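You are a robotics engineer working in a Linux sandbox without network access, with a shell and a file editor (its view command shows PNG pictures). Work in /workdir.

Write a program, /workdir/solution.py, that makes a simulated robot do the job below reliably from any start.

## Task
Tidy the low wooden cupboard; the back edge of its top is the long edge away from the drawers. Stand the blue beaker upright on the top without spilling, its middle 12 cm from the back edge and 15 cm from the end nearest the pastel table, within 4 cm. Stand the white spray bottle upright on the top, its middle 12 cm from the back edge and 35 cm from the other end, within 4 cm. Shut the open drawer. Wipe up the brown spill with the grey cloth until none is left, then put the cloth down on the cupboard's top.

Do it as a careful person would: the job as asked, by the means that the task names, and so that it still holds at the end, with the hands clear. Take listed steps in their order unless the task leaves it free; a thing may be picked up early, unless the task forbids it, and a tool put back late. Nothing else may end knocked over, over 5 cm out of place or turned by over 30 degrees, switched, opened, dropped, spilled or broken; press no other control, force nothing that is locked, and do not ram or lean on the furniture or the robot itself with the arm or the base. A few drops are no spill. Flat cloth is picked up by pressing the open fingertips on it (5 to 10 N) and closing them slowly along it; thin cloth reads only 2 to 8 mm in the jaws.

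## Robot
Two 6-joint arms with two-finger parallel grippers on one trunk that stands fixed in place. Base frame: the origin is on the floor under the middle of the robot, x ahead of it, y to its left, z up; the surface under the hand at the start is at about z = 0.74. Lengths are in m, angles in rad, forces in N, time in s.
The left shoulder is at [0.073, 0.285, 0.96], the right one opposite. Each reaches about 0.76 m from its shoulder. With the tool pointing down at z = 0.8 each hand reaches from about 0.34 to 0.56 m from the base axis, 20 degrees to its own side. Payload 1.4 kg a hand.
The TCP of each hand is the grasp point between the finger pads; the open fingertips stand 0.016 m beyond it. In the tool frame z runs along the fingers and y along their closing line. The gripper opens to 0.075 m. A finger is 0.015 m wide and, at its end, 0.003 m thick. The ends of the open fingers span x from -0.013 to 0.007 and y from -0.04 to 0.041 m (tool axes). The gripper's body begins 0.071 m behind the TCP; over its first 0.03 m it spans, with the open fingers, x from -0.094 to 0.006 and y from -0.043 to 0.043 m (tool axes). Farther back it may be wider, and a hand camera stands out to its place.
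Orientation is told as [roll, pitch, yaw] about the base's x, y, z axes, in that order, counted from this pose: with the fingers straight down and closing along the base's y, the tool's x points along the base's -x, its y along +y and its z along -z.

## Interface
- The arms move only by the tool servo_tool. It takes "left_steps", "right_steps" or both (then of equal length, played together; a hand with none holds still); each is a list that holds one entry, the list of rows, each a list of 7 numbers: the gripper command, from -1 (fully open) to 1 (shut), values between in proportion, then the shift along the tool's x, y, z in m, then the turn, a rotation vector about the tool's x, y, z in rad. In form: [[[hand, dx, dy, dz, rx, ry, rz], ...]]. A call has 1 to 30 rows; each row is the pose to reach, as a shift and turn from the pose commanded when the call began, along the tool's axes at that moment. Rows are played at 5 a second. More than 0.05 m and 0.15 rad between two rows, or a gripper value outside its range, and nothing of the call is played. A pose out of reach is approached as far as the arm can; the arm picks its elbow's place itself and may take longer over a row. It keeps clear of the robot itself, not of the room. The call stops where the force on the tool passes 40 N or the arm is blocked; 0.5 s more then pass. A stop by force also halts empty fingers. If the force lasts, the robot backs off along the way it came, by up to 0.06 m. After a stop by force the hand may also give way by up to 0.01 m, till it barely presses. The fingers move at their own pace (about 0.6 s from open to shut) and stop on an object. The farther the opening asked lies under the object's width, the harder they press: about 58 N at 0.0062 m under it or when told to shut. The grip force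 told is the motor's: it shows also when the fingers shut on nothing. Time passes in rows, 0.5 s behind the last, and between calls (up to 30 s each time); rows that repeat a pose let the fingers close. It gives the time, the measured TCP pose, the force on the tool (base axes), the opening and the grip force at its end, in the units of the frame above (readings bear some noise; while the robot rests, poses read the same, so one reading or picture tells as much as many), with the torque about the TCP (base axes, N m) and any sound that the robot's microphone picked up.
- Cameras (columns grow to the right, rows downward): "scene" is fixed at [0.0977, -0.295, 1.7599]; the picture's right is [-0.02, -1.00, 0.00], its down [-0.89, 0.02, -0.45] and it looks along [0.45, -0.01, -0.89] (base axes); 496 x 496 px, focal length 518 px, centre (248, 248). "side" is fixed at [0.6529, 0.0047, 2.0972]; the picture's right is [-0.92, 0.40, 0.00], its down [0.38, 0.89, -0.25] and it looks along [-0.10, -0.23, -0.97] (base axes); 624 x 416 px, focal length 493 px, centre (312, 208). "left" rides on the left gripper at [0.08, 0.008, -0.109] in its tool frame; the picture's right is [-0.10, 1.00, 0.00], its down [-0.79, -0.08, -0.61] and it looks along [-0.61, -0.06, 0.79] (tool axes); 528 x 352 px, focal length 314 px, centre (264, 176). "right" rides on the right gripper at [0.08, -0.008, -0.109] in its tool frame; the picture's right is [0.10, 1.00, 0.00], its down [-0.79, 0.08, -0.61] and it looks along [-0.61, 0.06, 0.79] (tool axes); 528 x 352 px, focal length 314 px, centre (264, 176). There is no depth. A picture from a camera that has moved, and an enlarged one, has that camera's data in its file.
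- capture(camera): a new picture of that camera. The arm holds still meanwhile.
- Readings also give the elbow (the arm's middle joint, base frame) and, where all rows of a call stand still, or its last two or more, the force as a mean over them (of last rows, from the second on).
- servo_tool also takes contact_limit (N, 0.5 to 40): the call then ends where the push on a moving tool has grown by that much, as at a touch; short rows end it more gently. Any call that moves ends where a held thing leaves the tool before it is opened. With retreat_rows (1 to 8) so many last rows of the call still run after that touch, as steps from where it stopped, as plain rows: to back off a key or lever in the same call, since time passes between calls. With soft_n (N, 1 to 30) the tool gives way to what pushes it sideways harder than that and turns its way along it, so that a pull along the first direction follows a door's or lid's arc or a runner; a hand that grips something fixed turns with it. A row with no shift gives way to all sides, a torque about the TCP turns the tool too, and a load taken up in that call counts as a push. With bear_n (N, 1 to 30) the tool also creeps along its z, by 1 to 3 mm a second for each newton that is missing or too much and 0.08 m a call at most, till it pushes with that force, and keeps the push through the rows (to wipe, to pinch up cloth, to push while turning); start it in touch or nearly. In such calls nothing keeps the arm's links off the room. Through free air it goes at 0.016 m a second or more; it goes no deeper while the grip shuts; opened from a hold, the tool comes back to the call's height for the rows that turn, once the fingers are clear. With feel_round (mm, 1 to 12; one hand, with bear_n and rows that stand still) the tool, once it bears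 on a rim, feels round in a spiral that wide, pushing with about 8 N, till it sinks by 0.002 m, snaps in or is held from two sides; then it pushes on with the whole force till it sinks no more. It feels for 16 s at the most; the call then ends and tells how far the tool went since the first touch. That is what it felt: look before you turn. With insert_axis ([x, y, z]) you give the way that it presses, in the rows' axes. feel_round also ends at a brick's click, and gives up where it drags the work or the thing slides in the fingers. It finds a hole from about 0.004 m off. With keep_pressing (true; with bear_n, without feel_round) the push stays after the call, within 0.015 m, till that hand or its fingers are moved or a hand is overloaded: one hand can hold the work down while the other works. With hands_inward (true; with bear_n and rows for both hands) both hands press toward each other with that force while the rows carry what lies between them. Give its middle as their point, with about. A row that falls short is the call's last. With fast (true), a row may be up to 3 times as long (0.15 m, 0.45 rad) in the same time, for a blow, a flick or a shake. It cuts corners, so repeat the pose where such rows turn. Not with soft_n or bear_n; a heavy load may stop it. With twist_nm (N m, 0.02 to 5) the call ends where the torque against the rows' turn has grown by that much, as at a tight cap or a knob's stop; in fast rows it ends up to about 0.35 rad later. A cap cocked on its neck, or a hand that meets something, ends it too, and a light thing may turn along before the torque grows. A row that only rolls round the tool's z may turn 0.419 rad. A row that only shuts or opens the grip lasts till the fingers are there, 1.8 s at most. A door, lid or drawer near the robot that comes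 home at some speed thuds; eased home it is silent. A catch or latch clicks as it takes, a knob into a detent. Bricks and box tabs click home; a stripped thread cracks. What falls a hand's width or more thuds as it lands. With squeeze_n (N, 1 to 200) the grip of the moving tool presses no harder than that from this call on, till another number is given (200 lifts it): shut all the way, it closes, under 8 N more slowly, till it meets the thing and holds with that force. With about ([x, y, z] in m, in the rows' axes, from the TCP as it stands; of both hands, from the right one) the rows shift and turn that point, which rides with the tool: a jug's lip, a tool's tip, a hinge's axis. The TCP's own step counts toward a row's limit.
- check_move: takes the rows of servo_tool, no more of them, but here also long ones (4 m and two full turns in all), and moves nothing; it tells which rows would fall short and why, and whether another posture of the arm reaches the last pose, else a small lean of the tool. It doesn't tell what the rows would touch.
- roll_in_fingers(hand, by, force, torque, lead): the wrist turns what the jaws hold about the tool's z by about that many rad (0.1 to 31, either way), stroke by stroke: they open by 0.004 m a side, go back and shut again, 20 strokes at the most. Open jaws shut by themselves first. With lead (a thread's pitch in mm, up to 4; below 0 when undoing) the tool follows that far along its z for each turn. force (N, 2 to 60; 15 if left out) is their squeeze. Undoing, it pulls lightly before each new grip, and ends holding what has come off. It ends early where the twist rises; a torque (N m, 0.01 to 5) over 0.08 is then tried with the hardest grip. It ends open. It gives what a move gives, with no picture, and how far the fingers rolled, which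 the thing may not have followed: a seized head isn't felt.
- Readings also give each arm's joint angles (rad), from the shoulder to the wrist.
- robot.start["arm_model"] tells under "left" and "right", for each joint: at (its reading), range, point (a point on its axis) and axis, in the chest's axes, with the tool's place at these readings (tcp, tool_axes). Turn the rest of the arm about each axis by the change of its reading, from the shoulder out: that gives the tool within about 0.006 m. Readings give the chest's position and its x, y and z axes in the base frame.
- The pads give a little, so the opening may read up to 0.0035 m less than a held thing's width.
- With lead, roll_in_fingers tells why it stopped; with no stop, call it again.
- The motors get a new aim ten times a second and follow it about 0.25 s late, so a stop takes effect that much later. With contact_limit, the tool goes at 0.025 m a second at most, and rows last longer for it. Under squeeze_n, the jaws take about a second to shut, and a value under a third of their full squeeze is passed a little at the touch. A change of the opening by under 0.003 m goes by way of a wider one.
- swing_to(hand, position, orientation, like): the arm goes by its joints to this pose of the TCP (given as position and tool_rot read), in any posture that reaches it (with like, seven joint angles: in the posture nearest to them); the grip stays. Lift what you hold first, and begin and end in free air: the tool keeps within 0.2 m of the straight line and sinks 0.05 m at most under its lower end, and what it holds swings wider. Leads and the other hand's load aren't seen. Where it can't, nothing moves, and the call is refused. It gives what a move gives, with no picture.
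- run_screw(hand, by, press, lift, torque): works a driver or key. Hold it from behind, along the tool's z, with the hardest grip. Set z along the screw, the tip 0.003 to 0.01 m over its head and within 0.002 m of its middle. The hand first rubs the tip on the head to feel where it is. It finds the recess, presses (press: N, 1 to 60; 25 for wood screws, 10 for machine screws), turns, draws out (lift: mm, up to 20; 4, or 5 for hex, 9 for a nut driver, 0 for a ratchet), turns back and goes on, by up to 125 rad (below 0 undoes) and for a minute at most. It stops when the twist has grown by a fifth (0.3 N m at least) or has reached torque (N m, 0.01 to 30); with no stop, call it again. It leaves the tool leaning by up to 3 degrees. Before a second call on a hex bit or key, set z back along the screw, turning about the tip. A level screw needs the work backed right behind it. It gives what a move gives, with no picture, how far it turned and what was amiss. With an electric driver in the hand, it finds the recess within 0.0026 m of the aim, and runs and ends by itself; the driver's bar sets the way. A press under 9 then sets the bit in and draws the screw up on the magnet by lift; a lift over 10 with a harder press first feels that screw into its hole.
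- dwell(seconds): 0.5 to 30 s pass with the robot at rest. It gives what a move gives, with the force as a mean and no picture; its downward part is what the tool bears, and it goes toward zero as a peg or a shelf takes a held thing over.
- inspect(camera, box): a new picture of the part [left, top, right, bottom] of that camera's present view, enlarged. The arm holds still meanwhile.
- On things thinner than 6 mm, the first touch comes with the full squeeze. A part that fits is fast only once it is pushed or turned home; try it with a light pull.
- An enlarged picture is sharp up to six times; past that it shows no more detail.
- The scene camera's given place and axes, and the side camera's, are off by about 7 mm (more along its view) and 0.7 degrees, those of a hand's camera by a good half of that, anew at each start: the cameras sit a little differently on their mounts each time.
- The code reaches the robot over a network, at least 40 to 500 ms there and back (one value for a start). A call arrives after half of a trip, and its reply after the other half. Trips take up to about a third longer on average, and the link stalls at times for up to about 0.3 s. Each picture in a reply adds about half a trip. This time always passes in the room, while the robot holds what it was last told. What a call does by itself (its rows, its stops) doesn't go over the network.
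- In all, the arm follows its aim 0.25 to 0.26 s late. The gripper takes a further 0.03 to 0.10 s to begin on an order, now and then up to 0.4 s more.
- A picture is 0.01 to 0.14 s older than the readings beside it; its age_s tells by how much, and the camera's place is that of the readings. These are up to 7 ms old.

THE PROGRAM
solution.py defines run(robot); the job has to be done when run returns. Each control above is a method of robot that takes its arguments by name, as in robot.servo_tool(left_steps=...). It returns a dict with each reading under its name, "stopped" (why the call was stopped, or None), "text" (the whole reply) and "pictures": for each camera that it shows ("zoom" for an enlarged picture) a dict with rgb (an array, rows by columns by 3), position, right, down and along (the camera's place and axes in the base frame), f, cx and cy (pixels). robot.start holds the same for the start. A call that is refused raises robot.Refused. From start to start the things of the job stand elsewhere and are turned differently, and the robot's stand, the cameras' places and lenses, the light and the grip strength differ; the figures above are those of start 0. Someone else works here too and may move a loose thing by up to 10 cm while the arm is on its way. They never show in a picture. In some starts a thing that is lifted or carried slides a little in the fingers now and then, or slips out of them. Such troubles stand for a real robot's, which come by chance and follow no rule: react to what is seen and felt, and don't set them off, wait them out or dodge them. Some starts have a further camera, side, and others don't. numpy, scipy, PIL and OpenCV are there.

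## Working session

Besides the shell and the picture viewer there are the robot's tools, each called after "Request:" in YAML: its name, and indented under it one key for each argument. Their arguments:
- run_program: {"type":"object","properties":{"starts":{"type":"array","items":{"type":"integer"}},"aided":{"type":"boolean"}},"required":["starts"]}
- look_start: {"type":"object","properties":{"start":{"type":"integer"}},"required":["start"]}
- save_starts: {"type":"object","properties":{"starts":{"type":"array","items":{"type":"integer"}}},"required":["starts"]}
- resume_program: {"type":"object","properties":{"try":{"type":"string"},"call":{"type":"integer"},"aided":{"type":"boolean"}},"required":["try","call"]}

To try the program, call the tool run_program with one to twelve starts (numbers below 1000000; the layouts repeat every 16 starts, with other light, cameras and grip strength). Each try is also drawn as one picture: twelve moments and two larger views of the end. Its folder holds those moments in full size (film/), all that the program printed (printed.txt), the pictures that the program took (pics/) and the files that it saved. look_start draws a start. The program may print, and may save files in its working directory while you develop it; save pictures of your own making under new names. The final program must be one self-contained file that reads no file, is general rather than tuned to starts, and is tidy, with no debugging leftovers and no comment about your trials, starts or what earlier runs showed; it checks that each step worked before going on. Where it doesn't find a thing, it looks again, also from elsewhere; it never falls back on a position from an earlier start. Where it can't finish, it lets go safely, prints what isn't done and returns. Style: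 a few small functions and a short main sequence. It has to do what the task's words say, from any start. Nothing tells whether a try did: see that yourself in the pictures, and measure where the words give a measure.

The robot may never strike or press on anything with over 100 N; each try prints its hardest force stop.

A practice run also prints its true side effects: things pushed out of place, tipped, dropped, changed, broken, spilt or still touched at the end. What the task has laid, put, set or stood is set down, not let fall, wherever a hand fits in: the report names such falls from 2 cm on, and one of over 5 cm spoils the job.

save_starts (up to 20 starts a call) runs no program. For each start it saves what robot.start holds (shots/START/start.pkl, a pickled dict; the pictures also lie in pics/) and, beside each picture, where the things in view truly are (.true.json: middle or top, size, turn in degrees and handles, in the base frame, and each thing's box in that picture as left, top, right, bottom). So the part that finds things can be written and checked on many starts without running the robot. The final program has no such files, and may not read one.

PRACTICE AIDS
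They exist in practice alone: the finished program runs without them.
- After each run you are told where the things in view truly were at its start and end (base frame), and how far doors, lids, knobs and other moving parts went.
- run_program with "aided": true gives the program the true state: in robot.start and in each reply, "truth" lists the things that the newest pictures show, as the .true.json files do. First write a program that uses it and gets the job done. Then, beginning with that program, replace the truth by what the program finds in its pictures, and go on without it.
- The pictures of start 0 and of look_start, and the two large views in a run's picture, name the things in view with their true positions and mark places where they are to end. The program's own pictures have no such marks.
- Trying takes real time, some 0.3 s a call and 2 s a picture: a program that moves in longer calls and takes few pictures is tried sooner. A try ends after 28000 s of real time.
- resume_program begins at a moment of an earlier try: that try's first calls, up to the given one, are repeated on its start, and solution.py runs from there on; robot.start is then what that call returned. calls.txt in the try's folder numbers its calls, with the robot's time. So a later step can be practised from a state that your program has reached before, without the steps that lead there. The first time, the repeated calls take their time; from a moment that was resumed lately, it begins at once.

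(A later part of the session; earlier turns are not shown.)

Request:
run_program:
  starts: [39,41,47,50,52,56,60,67,70,81,93,112]

```text
start 39: the program ran to its end; ended at 344 s after 132 calls; force stops 0; side effects: none; picture: runs/033_start39/film.png
truly, at the start (base frame, m): water beaker middle [0.764, 0.42, 0.805], turned -134.0 degrees; low cupboard top top [0.506, 0.435, 0.74], turned -45.0 degrees; cleaning spray middle [0.387, 0.731, 0.875], turned 9.0 degrees; top low cupboard drawer middle [0.371, 0.301, 0.355], slid to 0.1 (shut 0.0, open 0.365); dusting rag middle [0.243, 0.566, 0.743]; sponge middle [0.592, 0.238, 0.756]; left low cupboard door middle [0.181, 0.425, 0.61], turned to 0.0 degrees (shut 0.0, open 108.0); cleaning spray trigger middle [0.351, 0.726, 0.965], turned to -0.0 degrees (shut 0.0, open 20.0)
truly, at the end (base frame, m): water beaker middle [0.778, 0.299, 0.805], turned -144.0 degrees; low cupboard top top [0.506, 0.435, 0.74], turned -45.0 degrees; cleaning spray middle [0.499, 0.574, 0.875], turned 39.0 degrees; top low cupboard drawer middle [0.442, 0.371, 0.355], slid to -0.0 (shut 0.0, open 0.365); dusting rag middle [0.258, 0.558, 0.754]
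truly, parts that move: top low cupboard drawer slides from 0 (shut) to 365 (open) mm: 100 at the start, -0 to 100 on the way, -0 at the end; left low cupboard door turns from 0 (shut) to 108 (open) degrees: 0 at the start, 0 to 0 on the way, 0 at the end; cleaning spray trigger turns from 0 (shut) to 20 (open) degrees: -0 at the start, -0 to -0 on the way, -0 at the end; right low cupboard door turns from 0 (shut) to 108 (open) degrees: 0 at the start, 0 to 0 on the way, 0 at the end
Done: stand the beaker at its place
Done: stand the bottle at its place
Done: shut the drawer
Done: wipe up the spill and put the cloth down

start 41: the program ran to its end; ended at 369 s after 148 calls; force stops 0; side effects: none; picture: runs/033_start41/film.png
truly, at the start (base frame, m): water beaker middle [0.699, 0.416, 0.805], turned -33.0 degrees; low cupboard top top [0.506, 0.435, 0.74], turned -45.0 degrees; cleaning spray middle [0.312, 0.791, 0.875], turned -60.0 degrees; top low cupboard drawer middle [0.371, 0.301, 0.355], slid to 0.1 (shut 0.0, open 0.365); dusting rag middle [0.243, 0.566, 0.743]; left low cupboard door middle [0.181, 0.425, 0.61], turned to 0.0 degrees (shut 0.0, open 108.0); sponge middle [0.583, 0.294, 0.756]; right low cupboard door middle [0.496, 0.11, 0.61], turned to 0.0 degrees (shut 0.0, open 108.0)
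truly, at the end (base frame, m): water beaker middle [0.784, 0.304, 0.805], turned -39.0 degrees; low cupboard top top [0.506, 0.435, 0.74], turned -45.0 degrees; cleaning spray middle [0.503, 0.576, 0.875], turned -109.0 degrees; top low cupboard drawer middle [0.442, 0.371, 0.355], slid to -0.0 (shut 0.0, open 0.365); dusting rag middle [0.274, 0.548, 0.753]
truly, parts that move: top low cupboard drawer slides from 0 (shut) to 365 (open) mm: 100 at the start, -0 to 100 on the way, -0 at the end; left low cupboard door turns from 0 (shut) to 108 (open) degrees: 0 at the start, 0 to 0 on the way, 0 at the end; right low cupboard door turns from 0 (shut) to 108 (open) degrees: 0 at the start, 0 to 0 on the way, 0 at the end
Done: stand the beaker at its place
Done: stand the bottle at its place
Done: shut the drawer
Done: wipe up the spill and put the cloth down

start 47: the program ran to its end; ended at 387 s after 131 calls; force stops 0; side effects: none; picture: runs/033_start47/film.png
truly, at the start (base frame, m): water beaker middle [0.245, -0.687, 0.805], turned 91.0 degrees; low cupboard top top [0.3, -0.515, 0.74], turned -180.0 degrees; cleaning spray middle [0.572, -0.639, 0.875], turned 17.0 degrees; top low cupboard drawer middle [0.3, -0.325, 0.355], slid to 0.1 (shut 0.0, open 0.365); dusting rag middle [0.578, -0.422, 0.743]; sponge middle [0.1, -0.525, 0.756]
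truly, at the end (base frame, m): water beaker middle [0.011, -0.618, 0.805], turned 49.0 degrees; low cupboard top top [0.3, -0.515, 0.74], turned -180.0 degrees; cleaning spray middle [0.401, -0.632, 0.875], turned -33.0 degrees; top low cupboard drawer middle [0.3, -0.425, 0.355], slid to -0.0 (shut 0.0, open 0.365); dusting rag middle [0.559, -0.419, 0.75]; sponge middle [0.1, -0.525, 0.756]; cleaning spray trigger middle [0.37, -0.612, 0.965], turned to -0.0 degrees (shut 0.0, open 20.0)
truly, parts that move: top low cupboard drawer slides from 0 (shut) to 365 (open) mm: 100 at the start, -0 to 100 on the way, -0 at the end; cleaning spray trigger turns from 0 (shut) to 20 (open) degrees: -0 at the start, -0 to -0 on the way, -0 at the end; right low cupboard door turns from 0 (shut) to 108 (open) degrees: 0 at the start, 0 to 0 on the way, 0 at the end; left low cupboard door turns from 0 (shut) to 108 (open) degrees: 0 at the start, 0 to 0 on the way, 0 at the end
Done: stand the beaker at its place
Done: stand the bottle at its place
Done: shut the drawer
Done: wipe up the spill and put the cloth down

start 50: the program ran to its end; ended at 384 s after 131 calls; force stops 0; side effects: none; picture: runs/033_start50/film.png
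truly, at the start (base frame, m): water beaker middle [0.509, -0.489, 0.805], turned -16.0 degrees; low cupboard top top [0.576, -0.293, 0.74], turned -135.0 degrees; cleaning spray middle [0.794, -0.265, 0.875], turned -9.0 degrees; top low cupboard drawer middle [0.442, -0.159, 0.355], slid to 0.1 (shut 0.0, open 0.365); dusting rag middle [0.708, -0.031, 0.743]; sponge middle [0.342, -0.465, 0.756]; right low cupboard door middle [0.251, -0.284, 0.61], turned to 0.0 degrees (shut 0.0, open 108.0); lid middle [0.006, -0.701, 0.877], turned -135.0 degrees
truly, at the end (base frame, m): water beaker middle [0.443, -0.571, 0.805], turned -32.0 degrees; low cupboard top top [0.576, -0.293, 0.74], turned -135.0 degrees; cleaning spray middle [0.719, -0.293, 0.875], turned -1.0 degrees; top low cupboard drawer middle [0.512, -0.229, 0.355], slid to 0.0005 (shut 0.0, open 0.365); dusting rag middle [0.664, -0.052, 0.752]
truly, parts that move: top low cupboard drawer slides from 0 (shut) to 365 (open) mm: 100 at the start, 0.5 to 100 on the way, 0.5 at the end; right low cupboard door turns from 0 (shut) to 108 (open) degrees: 0 at the start, 0 to 0 on the way, -0 at the end; cleaning spray trigger turns from 0 (shut) to 20 (open) degrees: -0 at the start, -0 to -0 on the way, -0 at the end; left low cupboard door turns from 0 (shut) to 108 (open) degrees: 0 at the start, 0 to 0 on the way, 0 at the end
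Done: stand the beaker at its place
Done: stand the bottle at its place
Done: shut the drawer
Done: wipe up the spill and put the cloth down

start 52: the program ran to its end; ended at 397 s after 128 calls; force stops 0; side effects: none; picture: runs/033_start52/film.png
truly, at the start (base frame, m): water beaker middle [0.174, -0.652, 0.805], turned 43.0 degrees; low cupboard top top [0.3, -0.515, 0.74], turned -180.0 degrees; cleaning spray middle [0.544, -0.632, 0.875], turned -139.0 degrees; top low cupboard drawer middle [0.3, -0.325, 0.355], slid to 0.1 (shut 0.0, open 0.365); dusting rag middle [0.578, -0.422, 0.743]; sponge middle [0.017, -0.47, 0.756]
truly, at the end (base frame, m): water beaker middle [0.008, -0.619, 0.805], turned 11.0 degrees; low cupboard top top [0.3, -0.515, 0.74], turned -180.0 degrees; cleaning spray middle [0.399, -0.611, 0.875], turned -149.0 degrees; top low cupboard drawer middle [0.3, -0.425, 0.355], slid to -0.0 (shut 0.0, open 0.365); dusting rag middle [0.573, -0.415, 0.747]
truly, parts that move: top low cupboard drawer slides from 0 (shut) to 365 (open) mm: 100 at the start, -0 to 100 on the way, -0 at the end; cleaning spray trigger turns from 0 (shut) to 20 (open) degrees: -0 at the start, -0 to -0 on the way, -0 at the end; right low cupboard door turns from 0 (shut) to 108 (open) degrees: 0 at the start, 0 to 0 on the way, 0 at the end; left low cupboard door turns from 0 (shut) to 108 (open) degrees: 0 at the start, 0 to 0 on the way, 0 at the end; bottom low cupboard drawer slides from 0 (shut) to 365 (open) mm: 0 at the start, 0 to 0 on the way, 0 at the end
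Done: stand the beaker at its place
Done: stand the bottle at its place
Done: shut the drawer
Done: wipe up the spill and put the cloth down

start 56: the program ran to its end; ended at 368 s after 130 calls; force stops 0; side effects: none; picture: runs/033_start56/film.png
truly, at the start (base frame, m): water beaker middle [0.575, -0.541, 0.805], turned 29.0 degrees; low cupboard top top [0.576, -0.364, 0.74], turned -135.0 degrees; cleaning spray middle [0.824, -0.208, 0.875], turned -145.0 degrees; top low cupboard drawer middle [0.442, -0.23, 0.355], slid to 0.1 (shut 0.0, open 0.365); dusting rag middle [0.708, -0.102, 0.743]; lid middle [0.006, -0.772, 0.877], turned -135.0 degrees; spare rice jar middle [0.006, -0.772, 0.807], turned -135.0 degrees; sponge middle [0.437, -0.508, 0.756]; lid middle [-0.049, -0.884, 0.852], turned -135.0 degrees; grimy pastel middle [-0.134, -0.742, 0.751], turned -49.0 degrees; right low cupboard door middle [0.251, -0.355, 0.61], turned to 0.0 degrees (shut 0.0, open 108.0)
truly, at the end (base frame, m): water beaker middle [0.454, -0.637, 0.805], turned 8.0 degrees; low cupboard top top [0.576, -0.364, 0.74], turned -135.0 degrees; cleaning spray middle [0.724, -0.366, 0.875], turned -171.0 degrees; top low cupboard drawer middle [0.513, -0.3, 0.355], slid to -0.0 (shut 0.0, open 0.365); dusting rag middle [0.675, -0.159, 0.752]
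truly, parts that move: top low cupboard drawer slides from 0 (shut) to 365 (open) mm: 100 at the start, -0 to 100 on the way, -0 at the end; right low cupboard door turns from 0 (shut) to 108 (open) degrees: 0 at the start, 0 to 0 on the way, 0 at the end; cleaning spray trigger turns from 0 (shut) to 20 (open) degrees: -0 at the start, -0 to -0 on the way, -0 at the end; left low cupboard door turns from 0 (shut) to 108 (open) degrees: 0 at the start, 0 to 0 on the way, 0 at the end; bottom low cupboard drawer slides from 0 (shut) to 365 (open) mm: 0 at the start, 0 to 0 on the way, 0 at the end
Done: stand the beaker at its place
Done: stand the bottle at its place
Done: shut the drawer
Done: wipe up the spill and put the cloth down

start 60: the program ran to its end; ended at 443 s after 132 calls; force stops 0; side effects: none; picture: runs/033_start60/film.png
truly, at the start (base frame, m): water beaker middle [0.545, -0.605, 0.805], turned 112.0 degrees; low cupboard top top [0.506, -0.435, 0.74], turned -135.0 degrees; cleaning spray middle [0.767, -0.375, 0.875], turned 128.0 degrees; top low cupboard drawer middle [0.371, -0.3, 0.355], slid to 0.1 (shut 0.0, open 0.365); dusting rag middle [0.637, -0.172, 0.743]; sponge middle [0.284, -0.593, 0.756]; lid middle [-0.065, -0.843, 0.877], turned -135.0 degrees; right low cupboard door middle [0.181, -0.425, 0.61], turned to 0.0 degrees (shut 0.0, open 108.0); spare rice jar middle [-0.065, -0.843, 0.807], turned -135.0 degrees
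truly, at the end (base frame, m): water beaker middle [0.36, -0.719, 0.805], turned 98.0 degrees; low cupboard top top [0.506, -0.435, 0.74], turned -135.0 degrees; cleaning spray middle [0.642, -0.431, 0.875], turned 175.0 degrees; top low cupboard drawer middle [0.442, -0.371, 0.355], slid to -0.0 (shut 0.0, open 0.365); dusting rag middle [0.61, -0.198, 0.753]; lid middle [-0.065, -0.843, 0.877], turned -135.0 degrees
truly, parts that move: top low cupboard drawer slides from 0 (shut) to 365 (open) mm: 100 at the start, -0 to 100 on the way, -0 at the end; right low cupboard door turns from 0 (shut) to 108 (open) degrees: 0 at the start, 0 to 0 on the way, 0 at the end; cleaning spray trigger turns from 0 (shut) to 20 (open) degrees: -0 at the start, -0 to -0 on the way, -0 at the end; left low cupboard door turns from 0 (shut) to 108 (open) degrees: 0 at the start, 0 to 0 on the way, 0 at the end
Done: stand the beaker at its place
Done: stand the bottle at its place
Done: shut the drawer
Done: wipe up the spill and put the cloth down

start 67: the program ran to its end; ended at 522 s after 168 calls; force stops 0; side effects: none; picture: runs/033_start67/film.png
truly, at the start (base frame, m): water beaker middle [0.549, -0.459, 0.805], turned -172.0 degrees; low cupboard top top [0.576, -0.293, 0.74], turned -135.0 degrees; cleaning spray middle [0.816, -0.276, 0.875], turned 155.0 degrees; top low cupboard drawer middle [0.442, -0.159, 0.355], slid to 0.1 (shut 0.0, open 0.365); dusting rag middle [0.708, -0.031, 0.743]; sponge middle [0.337, -0.47, 0.756]
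truly, at the end (base frame, m): water beaker middle [0.432, -0.579, 0.805], turned -179.0 degrees; low cupboard top top [0.576, -0.293, 0.74], turned -135.0 degrees; cleaning spray middle [0.726, -0.3, 0.875], turned 178.0 degrees; top low cupboard drawer middle [0.513, -0.23, 0.355], slid to -0.0 (shut 0.0, open 0.365); dusting rag middle [0.667, -0.074, 0.755]
truly, parts that move: top low cupboard drawer slides from 0 (shut) to 365 (open) mm: 100 at the start, -0 to 100 on the way, -0 at the end; cleaning spray trigger turns from 0 (shut) to 20 (open) degrees: -0 at the start, -0 to -0 on the way, -0 at the end; right low cupboard door turns from 0 (shut) to 108 (open) degrees: 0 at the start, 0 to 0 on the way, 0 at the end; left low cupboard door turns from 0 (shut) to 108 (open) degrees: 0 at the start, 0 to 0 on the way, 0 at the end; bottom low cupboard drawer slides from 0 (shut) to 365 (open) mm: 0 at the start, 0 to 0 on the way, 0 at the end
Done: stand the beaker at its place
Done: stand the bottle at its place
Done: shut the drawer
Done: wipe up the spill and put the cloth down

start 70: the program ran to its end; ended at 367 s after 140 calls; force stops 0; side effects: none; picture: runs/033_start70/film.png
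truly, at the start (base frame, m): water beaker middle [0.251, -0.696, 0.805], turned -136.0 degrees; low cupboard top top [0.3, -0.515, 0.74], turned -180.0 degrees; cleaning spray middle [0.59, -0.638, 0.875], turned 19.0 degrees; top low cupboard drawer middle [0.3, -0.325, 0.355], slid to 0.1 (shut 0.0, open 0.365); dusting rag middle [0.578, -0.422, 0.743]; sponge middle [0.185, -0.47, 0.756]
truly, at the end (base frame, m): water beaker middle [0.014, -0.611, 0.805], turned -161.0 degrees; low cupboard top top [0.3, -0.515, 0.74], turned -180.0 degrees; cleaning spray middle [0.405, -0.616, 0.875], turned -38.0 degrees; top low cupboard drawer middle [0.3, -0.425, 0.355], slid to -0.0 (shut 0.0, open 0.365); dusting rag middle [0.576, -0.422, 0.755]; cleaning spray trigger middle [0.376, -0.593, 0.965], turned to -0.0 degrees (shut 0.0, open 20.0); sponge middle [0.177, -0.473, 0.756]
truly, parts that move: top low cupboard drawer slides from 0 (shut) to 365 (open) mm: 100 at the start, -0 to 100 on the way, -0 at the end; cleaning spray trigger turns from 0 (shut) to 20 (open) degrees: -0 at the start, -0 to -0 on the way, -0 at the end; right low cupboard door turns from 0 (shut) to 108 (open) degrees: 0 at the start, 0 to 0 on the way, 0 at the end; left low cupboard door turns from 0 (shut) to 108 (open) degrees: 0 at the start, 0 to 0 on the way, 0 at the end
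Done: stand the beaker at its place
Done: stand the bottle at its place
Done: shut the drawer
Done: wipe up the spill and put the cloth down

start 81: the program ran to its end; ended at 405 s after 135 calls; force stops 0; side effects: none; picture: runs/033_start81/film.png
truly, at the start (base frame, m): water beaker middle [0.697, 0.473, 0.805], turned 16.0 degrees; low cupboard top top [0.506, 0.435, 0.74], turned -45.0 degrees; cleaning spray middle [0.355, 0.828, 0.875], turned -115.0 degrees; top low cupboard drawer middle [0.371, 0.301, 0.355], slid to 0.1 (shut 0.0, open 0.365); dusting rag middle [0.243, 0.566, 0.743]; left low cupboard door middle [0.181, 0.425, 0.61], turned to 0.0 degrees (shut 0.0, open 108.0); sponge middle [0.595, 0.241, 0.756]
truly, at the end (base frame, m): water beaker middle [0.784, 0.296, 0.805], turned -9.0 degrees; low cupboard top top [0.506, 0.435, 0.74], turned -45.0 degrees; cleaning spray middle [0.518, 0.582, 0.875], turned -166.0 degrees; top low cupboard drawer middle [0.442, 0.371, 0.355], slid to -0.0 (shut 0.0, open 0.365); dusting rag middle [0.292, 0.518, 0.755]
truly, parts that move: top low cupboard drawer slides from 0 (shut) to 365 (open) mm: 100 at the start, -0 to 100 on the way, -0 at the end; left low cupboard door turns from 0 (shut) to 108 (open) degrees: 0 at the start, 0 to 0 on the way, 0 at the end; right low cupboard door turns from 0 (shut) to 108 (open) degrees: 0 at the start, 0 to 0 on the way, 0 at the end; cleaning spray trigger turns from 0 (shut) to 20 (open) degrees: -0 at the start, -0 to -0 on the way, -0 at the end
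Done: stand the beaker at its place
Done: stand the bottle at its place
Done: shut the drawer
Done: wipe up the spill and put the cloth down

start 93: the program ran to its end; ended at 354 s after 133 calls; force stops 0; side effects: none; picture: runs/033_start93/film.png
truly, at the start (base frame, m): water beaker middle [0.203, -0.586, 0.805], turned -52.0 degrees; low cupboard top top [0.3, -0.515, 0.74], turned -180.0 degrees; cleaning spray middle [0.623, -0.674, 0.875], turned -149.0 degrees; top low cupboard drawer middle [0.3, -0.325, 0.355], slid to 0.1 (shut 0.0, open 0.365); dusting rag middle [0.578, -0.422, 0.743]; sponge middle [0.016, -0.47, 0.756]
truly, at the end (base frame, m): water beaker middle [-0.004, -0.611, 0.805], turned -102.0 degrees; low cupboard top top [0.3, -0.515, 0.74], turned -180.0 degrees; cleaning spray middle [0.406, -0.628, 0.875], turned -162.0 degrees; top low cupboard drawer middle [0.3, -0.425, 0.355], slid to -0.0 (shut 0.0, open 0.365); dusting rag middle [0.563, -0.426, 0.752]; sponge middle [0.016, -0.47, 0.756]
truly, parts that move: top low cupboard drawer slides from 0 (shut) to 365 (open) mm: 100 at the start, -0 to 100 on the way, -0 at the end; right low cupboard door turns from 0 (shut) to 108 (open) degrees: 0 at the start, 0 to 0 on the way, 0 at the end; cleaning spray trigger turns from 0 (shut) to 20 (open) degrees: -0 at the start, -0 to -0 on the way, -0 at the end; left low cupboard door turns from 0 (shut) to 108 (open) degrees: 0 at the start, 0 to 0 on the way, 0 at the end
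Done: stand the beaker at its place
Done: stand the bottle at its place
Done: shut the drawer
Done: wipe up the spill and put the cloth down

start 112: the program ran to its end; ended at 375 s after 133 calls; force stops 0; side effects: none; picture: runs/033_start112/film.png
truly, at the start (base frame, m): water beaker middle [0.464, -0.585, 0.805], turned 99.0 degrees; low cupboard top top [0.506, -0.364, 0.74], turned -135.0 degrees; cleaning spray middle [0.787, -0.206, 0.875], turned 121.0 degrees; top low cupboard drawer middle [0.371, -0.23, 0.355], slid to 0.1 (shut 0.0, open 0.365); dusting rag middle [0.637, -0.102, 0.743]; sponge middle [0.385, -0.421, 0.756]; spare rice jar middle [-0.065, -0.772, 0.807], turned -135.0 degrees; right low cupboard door middle [0.181, -0.355, 0.61], turned to 0.0 degrees (shut 0.0, open 108.0); left low cupboard door middle [0.496, -0.039, 0.61], turned to 0.0 degrees (shut 0.0, open 108.0)
truly, at the end (base frame, m): water beaker middle [0.383, -0.648, 0.805], turned 99.0 degrees; low cupboard top top [0.506, -0.364, 0.74], turned -135.0 degrees; cleaning spray middle [0.647, -0.366, 0.875], turned 146.0 degrees; top low cupboard drawer middle [0.442, -0.3, 0.355], slid to -0.0 (shut 0.0, open 0.365); dusting rag middle [0.601, -0.161, 0.755]
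truly, parts that move: top low cupboard drawer slides from 0 (shut) to 365 (open) mm: 100 at the start, -0 to 100 on the way, -0 at the end; right low cupboard door turns from 0 (shut) to 108 (open) degrees: 0 at the start, 0 to 0 on the way, 0 at the end; left low cupboard door turns from 0 (shut) to 108 (open) degrees: 0 at the start, 0 to 0 on the way, 0 at the end; cleaning spray trigger turns from 0 (shut) to 20 (open) degrees: -0 at the start, -0 to -0 on the way, -0 at the end
Done: stand the beaker at its place
Done: stand the bottle at its place
Done: shut the drawer
Done: wipe up the spill and put the cloth down
```

```bash
cd /workdir/dev; export OMP_NUM_THREADS=1; python rep.py 033; cat rep.py
```

```text
39 (7) | beaker[-102,70] s0.5[-3,-7,-12] s0.52[6,-3,2] beaker[-6,-7] | bottle[-188,24] s0.33[-8,-5,-5] s0.33[2,1,0] bottle[3,-8] | CLICK | stains 0 | beaker[-6,-7] | bottle[3,-8] 
41 (9) | beaker[-149,18] s0.59[10,-6,1] s0.45[25,-6,2] s0.44[-26,12,-1] s0.4[4,-5,0] beaker[-9,-1] | bottle[-293,7] s0.35[2,-2,2] s0.32[-1,-1,1] bottle[-2,-10] | CLICK | stains 0 | beaker[-9,-1] | bottle[-2,-10] 
47 (15) | beaker[-248,67] s0.66[-4,-8,10] s0.67[-1,2,0] beaker[-13,2] | bottle[-172,15] s0.33[9,-9,-14] s0.31[-1,2,1] bottle[-5,12] | CLICK | stains 0 | beaker[-13,2] | bottle[-5,11] 
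50 (2) | beaker[-116,-16] s0.64[16,1,9] s0.73[-3,1,1] beaker[-11,-4] | bottle[-76,27] s0.32[-19,10,-7] s0.33[1,0,0] bottle[-3,-6] | CLICK | stains 0 | beaker[-11,-4] | bottle[-3,-6] 
52 (4) | beaker[-170,34] s0.7[4,5,4] s0.71[-1,0,1] beaker[-1,1] | bottle[-143,15] s0.27[7,-2,-6] s0.25[-1,-1,3] bottle[3,-8] | CLICK | stains 0 | beaker[1,1] | bottle[3,-8] 
56 (8) | beaker[-166,22] s0.75[-2,21,12] s0.71[-2,1,-1] beaker[-8,3] | bottle[-185,-42] s0.38[-14,-12,0] s0.32[5,-1,0] bottle[0,0] | CLICK | stains 0 | beaker[-8,3] | bottle[0,0] 
60 (12) | beaker[-208,47] s0.71[2,10,1] s0.68[2,1,0] beaker[4,-2] | bottle[-128,37] s0.53[-11,8,-17] s0.53[5,-4,3] bottle[1,-12] | CLICK | stains 0 | beaker[4,-3] | bottle[1,-12] 
67 (3) | beaker[-162,-9] s0.68[-2,12,-3] s0.66[2,-2,1] beaker[9,-7] | bottle[-82,48] s0.43[0,-4,-22] s0.41[9,-5,8] <row 19 (right hand): the held thing left the tool; the comma> bottle[-40,40] s0.4[-8,2,-8] s0.37[3,-2,4] bottle[-1,2] | CLICK | stains 0 | beaker[9,-7] | bottle[-1,2] 
70 (6) | beaker[-247,76] s0.53[-25,-26,8] s0.59[-1,2,-2] beaker[-14,-8] | bottle[-184,18] s0.35[11,14,-9] s0.34[0,3,5] bottle[0,-4] | CLICK | stains 0 | beaker[-14,-8] | bottle[0,-4] 
81 (1) | beaker[-196,59] s0.64[-17,-18,16] s0.71[0,1,-2] beaker[-8,-5] | bottle[-291,60] s0.52[-6,-8,3] s0.52[1,1,-2] bottle[0,3] | CLICK | stains 0 | beaker[-8,-5] | bottle[0,3] 
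93 (13) | beaker[-206,-37] s0.72[-8,-2,4] s0.75[1,1,1] beaker[2,-9] | bottle[-221,51] s0.22[15,-10,-13] s0.22[-8,-5,1] bottle[-6,6] | CLICK | stains 0 | beaker[2,-10] | bottle[-6,6] 
112 (0) | beaker[-114,22] s0.57[-1,-22,14] s0.68[-6,2,-3] beaker[-12,9] | bottle[-211,-25] s0.48[-15,15,15] s0.51[0,-2,-3] bottle[3,-10] | CLICK | stains 0 | beaker[-12,9] | bottle[3,-10] 
"""rep.py RUNPREFIX : short report of each try, and a sheet of the last zooms and scenes"""
import sys,glob,re,os
exec(open('vis.py').read())
ims=[]
for d in sorted(glob.glob(f'/workdir/runs/{sys.argv[1]}*'),key=lambda s:int(s.split('start')[-1])):
    i=int(d.split('start')[-1]); L=open(d+'/trace.txt').read().split('\n'); out=[]
    for l in L:
        w=l.split()
        if not w: continue
        if w[0]=='sight': out.append('s%s%s'%(w[2],[round(1000*float(x)) for x in re.search(r'\[(.*?)\]',l)[1].split()]))
        elif w[0]=='OFF': out.append(w[1]+str([round(1000*float(x)) for x in re.search(r'\[(.*?)\]',l)[1].split()][:2]))
        elif w[0]=='TROUBLE': out.append('!!'+l[8:70]+'!!')
        elif w[0]=='stains': out.append('stains '+w[1])
        elif w[0]=='STEP': out.append('|')
        elif 'stopped in' in l: out.append('<'+l[l.index('stopped in')+11:][:60]+'>')
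        if 'heard' in l: out.append(re.search(r"heard: ([^']*)",l)[1].upper())
    print(i,f'({i%16})',' '.join(out).replace(', ',','),open(d+'/printed.txt').read().count('Not done') or '')
    try: LOG=pickle.load(open(d+'/log.pkl','rb'))[0]
    except Exception: continue
    sc=[l[2] for l in LOG if l[1]=='scene']; z=[l[2] for l in LOG if l[1]=='zoom']
    top=find_top(sc[0],np.random.default_rng(0))[0]
    a=rect(sc[-1],top[:3,3],top[:3,0],top[:3,1],(-.48,.48),(-.3,.3),0.003,0)
    b=rect(z[-1],top[:3,3],top[:3,0],top[:3,1],(-.11,.08),(-.22,-.04),0.0009,0) if z else a[:,:10]*0
    h=min(len(a),len(b)); im=np.hstack([a[:h],b[:h]]); cv2.putText(im,str(i),(4,16),0,0.6,(0,255,255),2); ims.append(im)
cv2.imwrite('v.png',tile(ims,3))
```

View /workdir/dev/v.png

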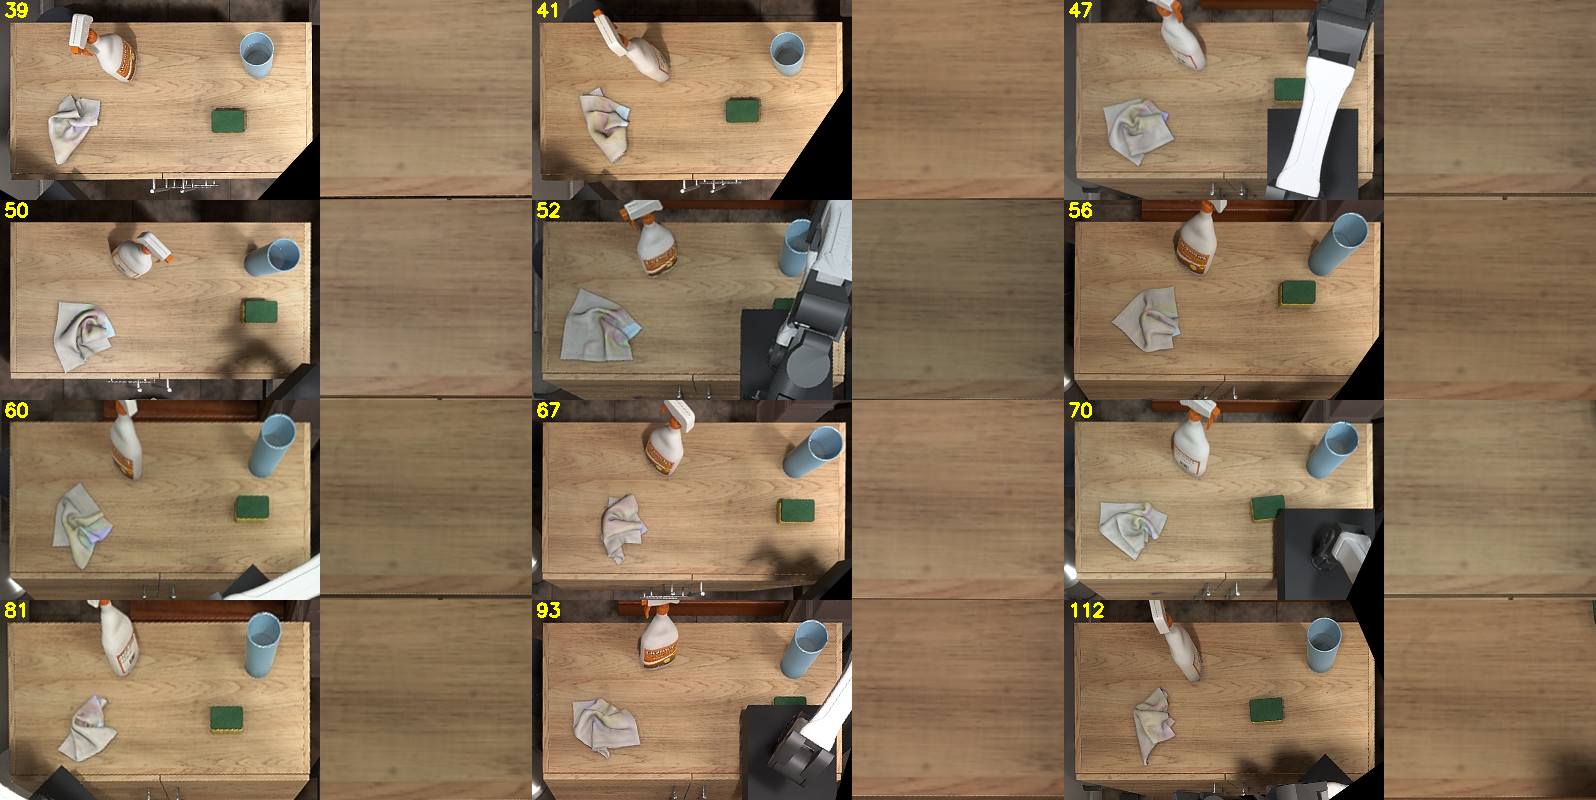

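```bash
cd /workdir/runs; grep -n -A40 "STEP stand the bottle" 033_start67/trace.txt | cut -c1-330 | head -50; echo; grep -n -B1 -A30 "STEP stand the beaker" 033_start41/trace.txt | cut -c1-260 | head -36
```

```text
52:STEP stand the bottle at its place
53-PIC 10 scene []
54-spot bottle 0.24 [-0.1821  0.1634 -0.    ]
55-OFF bottle [-0.0821  0.0484 -0.    ]
56-PIC 11 scene []
57-spot beaker 0.32 [0.3087 0.108  0.    ]
58-spot bottle 0.24 [-0.1821  0.1633  0.    ]
59-spot sponge 0.32 [ 0.299  -0.0385  0.    ]
60-plan bottle left -1.3035 [ 0.1546 -0.0016  0.      1.6134  0.0179  0.135 ] turn 357 room [-1.2] elbow [0.24 0.24 0.24 0.24 0.24 0.24 0.24 0.24]
61-plan bottle right 0.0678 [-0.2599 -0.0224  0.      1.647   0.02    0.1481] turn 13 room [0.03] elbow [1.75 1.41 0.74 0.77 1.29 1.62 1.61 1.99]
62-    r 24 t 136.6 [0.6786, -0.2257, 0.8829] err [-3. 12.  1.] F [-5.8, -2.3, 4.7] gap 0.0749 q [ 0.23  0.96  1.76 -1.22 -0.43 -0.02] lag [ 20. -17.  11.  23.  -2.  19.]   
63-PIC 12 scene []
64-spot bottle 0.25 [-0.1821  0.1634 -0.    ]
65-PIC 13 right []
66-sight bottle 0.43 [-0.0002 -0.0043 -0.0218] [3.5 5.1 0. ] 
67-plan bottle right 0.0677 [-0.2474 -0.0183  0.0001  1.648   0.02    0.1485] turn 14 room [0.03] elbow [1.74 1.4  0.73 0.77 1.28 1.61 1.59 1.97]
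68-    r 2 t 151.9 [0.6775, -0.2288, 0.8612] err [-4. 14.  1.] F [-2.7, -0.2, 3.2] gap 0.0749 q [ 0.22  1.03  1.74 -1.28 -0.42 -0.02] lag [ 26. -11.   8.   7. -17.  12.]   
69-    r 4 t 153.7 [0.7359, -0.2408, 0.87] err [-4. 14.  5.] F [-9.6, -1.7, 4.8] gap 0.0749 q [ 0.18  1.15  1.42 -1.09 -0.37 -0.02] lag [ 24. -15.  19. -12. -14.   8.]   
70-    r 1 t 155.1 [0.7391, -0.2525, 0.8652] err [-1.  3.  0.] F [-10.0, -1.4, 5.1] gap 0.0749 q [ 0.16  1.17  1.4  -1.08 -0.36 -0.02] lag [ 23. -12.  18. -14. -10.  13.]   
71-PIC 14 scene []
72-spot bottle 0.24 [-0.1821  0.1634  0.    ]
73-PIC 15 right []
74-sight bottle 0.41 [ 0.0091 -0.0046  0.0079] [ 2.7  3.5 -0.9] 
75-plan bottle right 0.0644 [-0.1097  0.0132  0.      1.6715  0.0197  0.1546] turn 21 room [0.03] elbow [1.76 1.41 0.7  0.73 1.24 1.56 1.55 1.93]
76-    r 2 t 169.8 [0.7473, -0.2683, 0.8662] err [  0.   1. -11.] F [3.8, 1.2, -2.0] gap 0.0749 q [ 0.09  1.17  1.4  -1.09 -0.16 -0.01] lag [ 21.  11.   5.  -9. -13.  13.]   
77-    r 1 t 171.1 [0.7465, -0.2676, 0.8696] err [-1.  1. -7.] F [-1.0, 0.3, -0.1] gap 0.0749 q [ 0.09  1.16  1.41 -1.09 -0.16 -0.02] lag [ 23.  19.   6.  -7. -12.  12.]   
78-    r 1 t 172.4 [0.7472, -0.2695, 0.8745] err [ 0. -0. -3.] F [4.9, 0.6, -2.1] gap 0.0749 q [ 0.08  1.15  1.41 -1.09 -0.16 -0.02] lag [ 22.  21.   5.  -8. -10.  12.]   
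79-    r 7 t 174.8 [0.8236, -0.2755, 0.9047] err [ 2. -1. 20.] F [-11.0, 0.6, 3.3] gap 0.0749 q [ 0.06  1.44  0.69 -0.69 -0.14 -0.02] lag [ 21.  -8.   4. -10. -14.  10.]   
80-    r 2 t 176.3 [0.8223, -0.2749, 0.8927] err [ 1. -0.  8.] F [-4.3, 0.1, 2.4] gap 0.0749 q [ 0.06  1.45  0.7  -0.69 -0.14 -0.01] lag [ 20. -14.   4.  -9. -10.  11.]   
81-    r 1 t 177.6 [0.8215, -0.2751, 0.8842] err [-0. -0. -0.] F [-12.9, -1.0, 4.9] gap 0.0749 q [ 0.06  1.46  0.7  -0.69 -0.14 -0.02] lag [ 19. -10.   4.  -9.  -7.   9.]   
82-PIC 16 right []
83-    r 1 t 180.3 [0.8216, -0.273, 0.8833] err [ 0.  2. -1.] F [-5.4, -0.3, 1.8] gap 0.047 q [ 0.06  1.46  0.7  -0.69 -0.13 -0.01] lag [21. -8.  3. -9. -5. 11.]   
84-    r 16 t 184.6 [0.8211, -0.2748, 0.8889] err [-0. -0.  4.] F [-18.4, -1.2, 6.1] gap 0.041 q [ 0.06  1.44  0.72 -0.68 -0.14 -0.01] lag [ 21. -33.  24.   2.  -9.  15.]   
85-    r 30 t 189.7 [0.7595, -0.2916, 1.0315] err [ 30.   7. 143.] F [-3.8, -0.1, 0.0] gap 0.0001 q [ 0.02  1.03  1.31 -1.21 -0.04 -0.01] lag [  46.  -45. -233.  -77.  -70.   -0.]  stopped in row 19 (right hand): the held thing left the tool; the commanded pose is now the measured one ['stopped in row 19 (right hand): the held t
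86-PIC 17 right []
87-    r 1 t 191.6 [0.7601, -0.3024, 1.0303] err [  1. -11.  -1.] F [-7.2, -0.4, 1.0] gap 0.0001 q [ 0.01  1.03  1.31 -1.21 -0.04 -0.02] lag [ 5. -7.  1. -9. -7.  4.]   
88-    r 1 t 193.1 [0.7599, -0.3031, 1.0302] err [  0. -11.  -1.] F [-3.8, 0.0, 1.8] gap 0.0239 q [ 0.    1.03  1.31 -1.21 -0.04 -0.02] lag [ 3. -7.  1. -9. -5.  4.]   
89-    r 6 t 195.3 [0.6999, -0.3119, 0.983] err [  3. -11. -18.] F [5.7, 0.6, -2.6] gap 0.0239 q [-0.01  0.94  1.71 -1.49 -0.04 -0.02] lag [  3.  23. -10.  -1.  -7.   4.]   
90-    r 22 t 201.1 [0.2645, -0.4469, 1.1542] err [-5. -4.  7.] F [2.6, 2.7, 1.2] gap 0.0748 q [-0.64 -0.77  2.    0.74  0.02 -0.  ] lag [-37. -21.   4. -15.  23.  -5.]   
91-PIC 18 scene []
92-spot bottle 0.25 [-0.1401  0.1551  0.    ]
--
242:STEP stand the bottle at its place
243-PIC 37 scene []
244-spot bottle 0.26 [-0.1006  0.1172  0.    ]
245-OFF bottle [-0.0006  0.0022  0.    ]

11-spot sponge 0.61 [ 0.1531 -0.0342  0.    ]
12:STEP stand the beaker at its place
13-PIC 1 scene []
14-spot beaker 0.29 [ 0.1507  0.1325 -0.    ]
15-OFF beaker [-0.1493  0.0175 -0.    ]
16-PIC 2 scene []
17-spot beaker 0.29 [ 0.1507  0.1325 -0.    ]
18-spot bottle 0.23 [-0.3932  0.122  -0.    ]
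19-spot sponge 0.61 [ 0.1532 -0.0343 -0.    ]
20-plan beaker left 0.0193 [-0.011   0.1754  0.0041  1.1502  0.6711  0.    ] turn 69 room [0.0452] elbow [2.06 1.65 1.46 1.44 1.21 0.81 0.84 0.69]
21-plan beaker right -1.3309 [-0.0012 -0.0012  0.      0.3249  0.1346  0.    ] turn 107 room [-1.2] elbow [0.24 0.24 0.24 0.24 0.24 0.24 0.24 0.24]
22-    l 17 t 52.1 [0.5691, 0.4451, 0.925] err [ 5.  3. 11.] F [1.3, 1.6, 1.7] gap 0.0747 q [ 0.31  0.39  2.04 -0.45 -0.12  0.05] lag [  4.  -9. -21.   9.   0.  -2.]   
23-PIC 3 scene []
24-spot beaker 0.3 [0.15   0.1327 0.    ]
25-PIC 4 left []
26-sight beaker 0.59 [ 0.0097 -0.0056  0.001 ] [ 2.3 -0.5  2.3] 
27-plan beaker left 0.0176 [0.0297 0.1702 0.0047 1.2044 0.2711 0.    ] turn 70 room [0.0412] elbow [2.1  1.68 1.48 1.46 1.22 0.8  0.83 0.69]
28-    l 2 t 60.0 [0.5758, 0.4338, 0.9228] err [ 6.  2. 12.] F [0.0, 0.3, 1.8] gap 0.0747 q [ 0.27  0.41  2.08 -0.56 -0.06  0.03] lag [  3.  -9. -27.  14.  -6.   6.]   
29-    l 5 t 61.7 [0.6559, 0.4505, 0.9151] err [ 4.  1. 12.] F [-5.8, -2.4, 1.2] gap 0.0747 q [ 0.26  0.68  1.66 -0.43 -0.05  0.02] lag [  2. -11. -13.  -2.  -6.   6.]   
30-    l 1 t 62.6 [0.6542, 0.449, 0.9069] err [ 2. -0.  4.] F [-1.0, 0.2, 0.7] gap 0.0747 q [ 0.26  0.69  1.66 -0.42 -0.04  0.02] lag [  0. -10. -22.   8.  -2.   4.]   
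31-    l 1 t 63.5 [0.6543, 0.4487, 0.9057] err [ 2. -0.  2.] F [-1.0, 1.1, 2.6] gap 0.0747 q [ 0.26  0.69  1.66 -0.42 -0.04  0.02] lag [ -1.  -9. -31.  16.   1.   3.]   
32-    l 1 t 64.5 [0.6525, 0.4487, 0.9035] err [ 0. -0.  0.] F [0.5, 0.0, 1.4] gap 0.0747 q [ 0.26  0.69  1.67 -0.42 -0.05  0.02] lag [ -1.  -8. -31.  19.   2.   2.]   
33-PIC 5 scene []
34-spot beaker 0.26 [ 0.15    0.1336 -0.    ]
35-PIC 6 left []
36-sight beaker 0.45 [ 0.0249 -0.0055  0.0019] [2.7 1.6 3.6] 
37-plan beaker left 0.0116 [0.1206 0.1655 0.0076 1.3476 0.6711 0.    ] turn 75 room [0.03] elbow [2.15 1.7  1.47 1.46 1.2  0.78 0.79 0.7 ]
38-    l 7 t 72.7 [0.5859, 0.4151, 0.9012] err [-1.  1.  1.] F [-0.1, 1.0, 3.2] gap 0.0747 q [ 0.19  0.52  2.15 -0.87  0.1  -0.02] lag [  1. -15. -26.  21.   1.   6.]   
39-    l 5 t 74.4 [0.6698, 0.4369, 0.9042] err [-2. -2. -2.] F [-6.6, -2.3, 1.2] gap 0.0747 q [ 0.2   0.75  1.71 -0.66  0.09 -0.02] lag [ -5. -13. -16.   5.  10.   2.]   
40-    l 1 t 75.3 [0.6719, 0.4391, 0.9047] err [ 0.  0. -1.] F [-4.8, 0.0, 0.9] gap 0.0747 q [ 0.2   0.76  1.7  -0.66  0.08 -0.02] lag [ -5. -10. -18.   2.   5.   3.]   
41-PIC 7 scene []
42-spot beaker 0.21 [0.1499 0.1327 0.    ]
--
210-cloth 0.059681397 [-0.258  -0.0615  0.    ]
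211:STEP stand the beaker at its place
212-PIC 32 scene []
```

```bash
cd /workdir/dev; export OMP_NUM_THREADS=1; cat sh.py; python sh.py 033_start67:15,16,17,18 033_start41:4,6,8,10 2>&1 | tail -3; sed -n 42,62p ../runs/033_start41/trace.txt | cut -c1-220; grep -n "PIC\|spot\|STEP" ../runs/033_start47/trace.txt | tail -22
```

```text
"""sh.py run:idx,idx ... -> v.png"""
import sys,pickle,cv2,numpy as np
from util import tile
ims=[]
for spec in sys.argv[1:]:
    f,ks=spec.split(':'); LOG=pickle.load(open(f'/workdir/runs/{f}/log.pkl','rb'))[0]
    for k in map(int,ks.split(',')):
        im=cv2.resize(LOG[k][2]['rgb'][:,:,::-1],(396,264),interpolation=cv2.INTER_AREA); cv2.putText(im,f'{f}:{k} {LOG[k][1]}',(2,258),0,0.5,(0,255,255),1); ims.append(im)
cv2.imwrite('v.png',tile(ims,4))
spot beaker 0.21 [0.1499 0.1327 0.    ]
PIC 8 left []
sight beaker 0.44 [-0.0261  0.0122 -0.0013] [ 2.   1.9 16.5] 
plan beaker left 0.0177 [-0.0037  0.1823  0.0047  1.1975  1.      0.    ] turn 69 room [0.0409] elbow [2.08 1.66 1.46 1.44 1.21 0.8  0.84 0.69]
    l 8 t 84.1 [0.5677, 0.4384, 0.8972] err [ -2.  -3. -15.] F [0.1, -1.4, -3.9] gap 0.0747 q [ 0.3   0.44  2.09 -0.56 -0.1   0.04] lag [ -9.  13. -11.  -2.  11.  -4.]   
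    l 5 t 85.8 [0.6498, 0.4594, 0.9028] err [-2.  2. -1.] F [-8.0, -2.1, 1.3] gap 0.0747 q [ 0.29  0.69  1.67 -0.42 -0.1   0.04] lag [  3. -15.  -6.  -3.  -3.   2.]   
    l 1 t 86.7 [0.6521, 0.4584, 0.903] err [-0.  1. -1.] F [-6.8, -1.0, 0.8] gap 0.0747 q [ 0.28  0.7   1.66 -0.41 -0.1   0.04] lag [  5. -13. -10.  -1.  -7.   2.]   
PIC 9 scene []
spot beaker 0.27 [0.1499 0.1336 0.    ]
PIC 10 left []
sight beaker 0.4 [ 0.0042 -0.0054  0.0003] [2.2 1.4 8.6] 
plan beaker left 0.0169 [0.0273 0.1769 0.0051 1.2208 0.6816 0.    ] turn 70 room [0.0394] elbow [2.1  1.67 1.47 1.45 1.21 0.8  0.83 0.69]
    l 1 t 93.9 [0.657, 0.4511, 0.9061] err [2. 1. 2.] F [-1.4, 0.2, 2.2] gap 0.0747 q [ 0.26  0.7   1.66 -0.43 -0.06  0.02] lag [  3. -10. -28.  18.  -6.   5.]   
    l 5 t 95.6 [0.6905, 0.459, 0.8643] err [-1.  1. -1.] F [-9.0, -1.0, 1.5] gap 0.0747 q [ 0.26  0.9   1.46 -0.43 -0.05  0.02] lag [  5. -15. -14.  19.  -8.   6.]   
PIC 11 left []
    l 1 t 97.2 [0.6926, 0.4581, 0.8667] err [ 1. -0.  1.] F [-2.2, 0.4, 2.6] gap 0.0084 q [ 0.26  0.9   1.46 -0.43 -0.05  0.02] lag [  0. -15. -21.  17.  -3.   4.]   
    l 30 t 104.3 [0.7818, 0.3425, 0.8689] err [1. 2. 3.] F [6.1, -0.2, 0.9] gap 0.0083 q [ 0.03  1.23  0.78 -0.07  0.14 -0.04] lag [  4.  -3. -60.  58.   2.   8.]   
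PIC 12 left []
    l 1 t 105.4 [0.7826, 0.3428, 0.8685] err [ 1.  0. -0.] F [-8.2, 0.0, 1.2] gap 0.0083 q [ 0.03  1.25  0.75 -0.04  0.14 -0.04] lag [  2.  -2. -41.  27.   2.   2.]   
    l 1 t 107.5 [0.7826, 0.344, 0.8689] err [ 1.  2. -0.] F [-3.9, 0.0, 0.6] gap 0.0748 q [ 0.03  1.25  0.75 -0.04  0.14 -0.04] lag [  2.  -2. -41.  29.   2.   2.]   
    l 6 t 109.4 [0.786, 0.3424, 0.9364] err [ 3. -2. -3.] F [-15.3, 0.3, 0.5] gap 0.0748 q [ 0.03  1.25  0.46  0.24  0.15 -0.04] lag [  -1.   37. -105.   47.   -1.    2.]   
97:spot beaker 0.05 [ 0.1749 -0.1247  0.    ]
98:spot bottle 0.27 [-0.1046  0.1261  0.    ]
99:spot sponge 0.29 [ 0.197   0.0279 -0.    ]
128:PIC 22 scene []
130:STEP wipe up the spill and put the cloth down
131:PIC 23 scene []
132:PIC 24 scene []
133:spot beaker 0.05 [ 0.1785 -0.125  -0.    ]
134:spot bottle 0.26 [-0.1054  0.1264  0.    ]
135:spot sponge 0.36 [ 0.1965  0.028  -0.    ]
136:PIC 25 scene []
141:PIC 26 scene []
184:PIC 27 zoom []
186:PIC 28 scene []
188:STEP stand the beaker at its place
189:PIC 29 scene []
190:spot beaker 0.05 [ 0.1804 -0.1243 -0.    ]
191:PIC 30 side []
192:spot beaker 0.24 [0.2868 0.1168 0.    ]
194:STEP stand the bottle at its place
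195:PIC 31 scene []
196:spot bottle 0.27 [-0.1046  0.1262 -0.    ]
```

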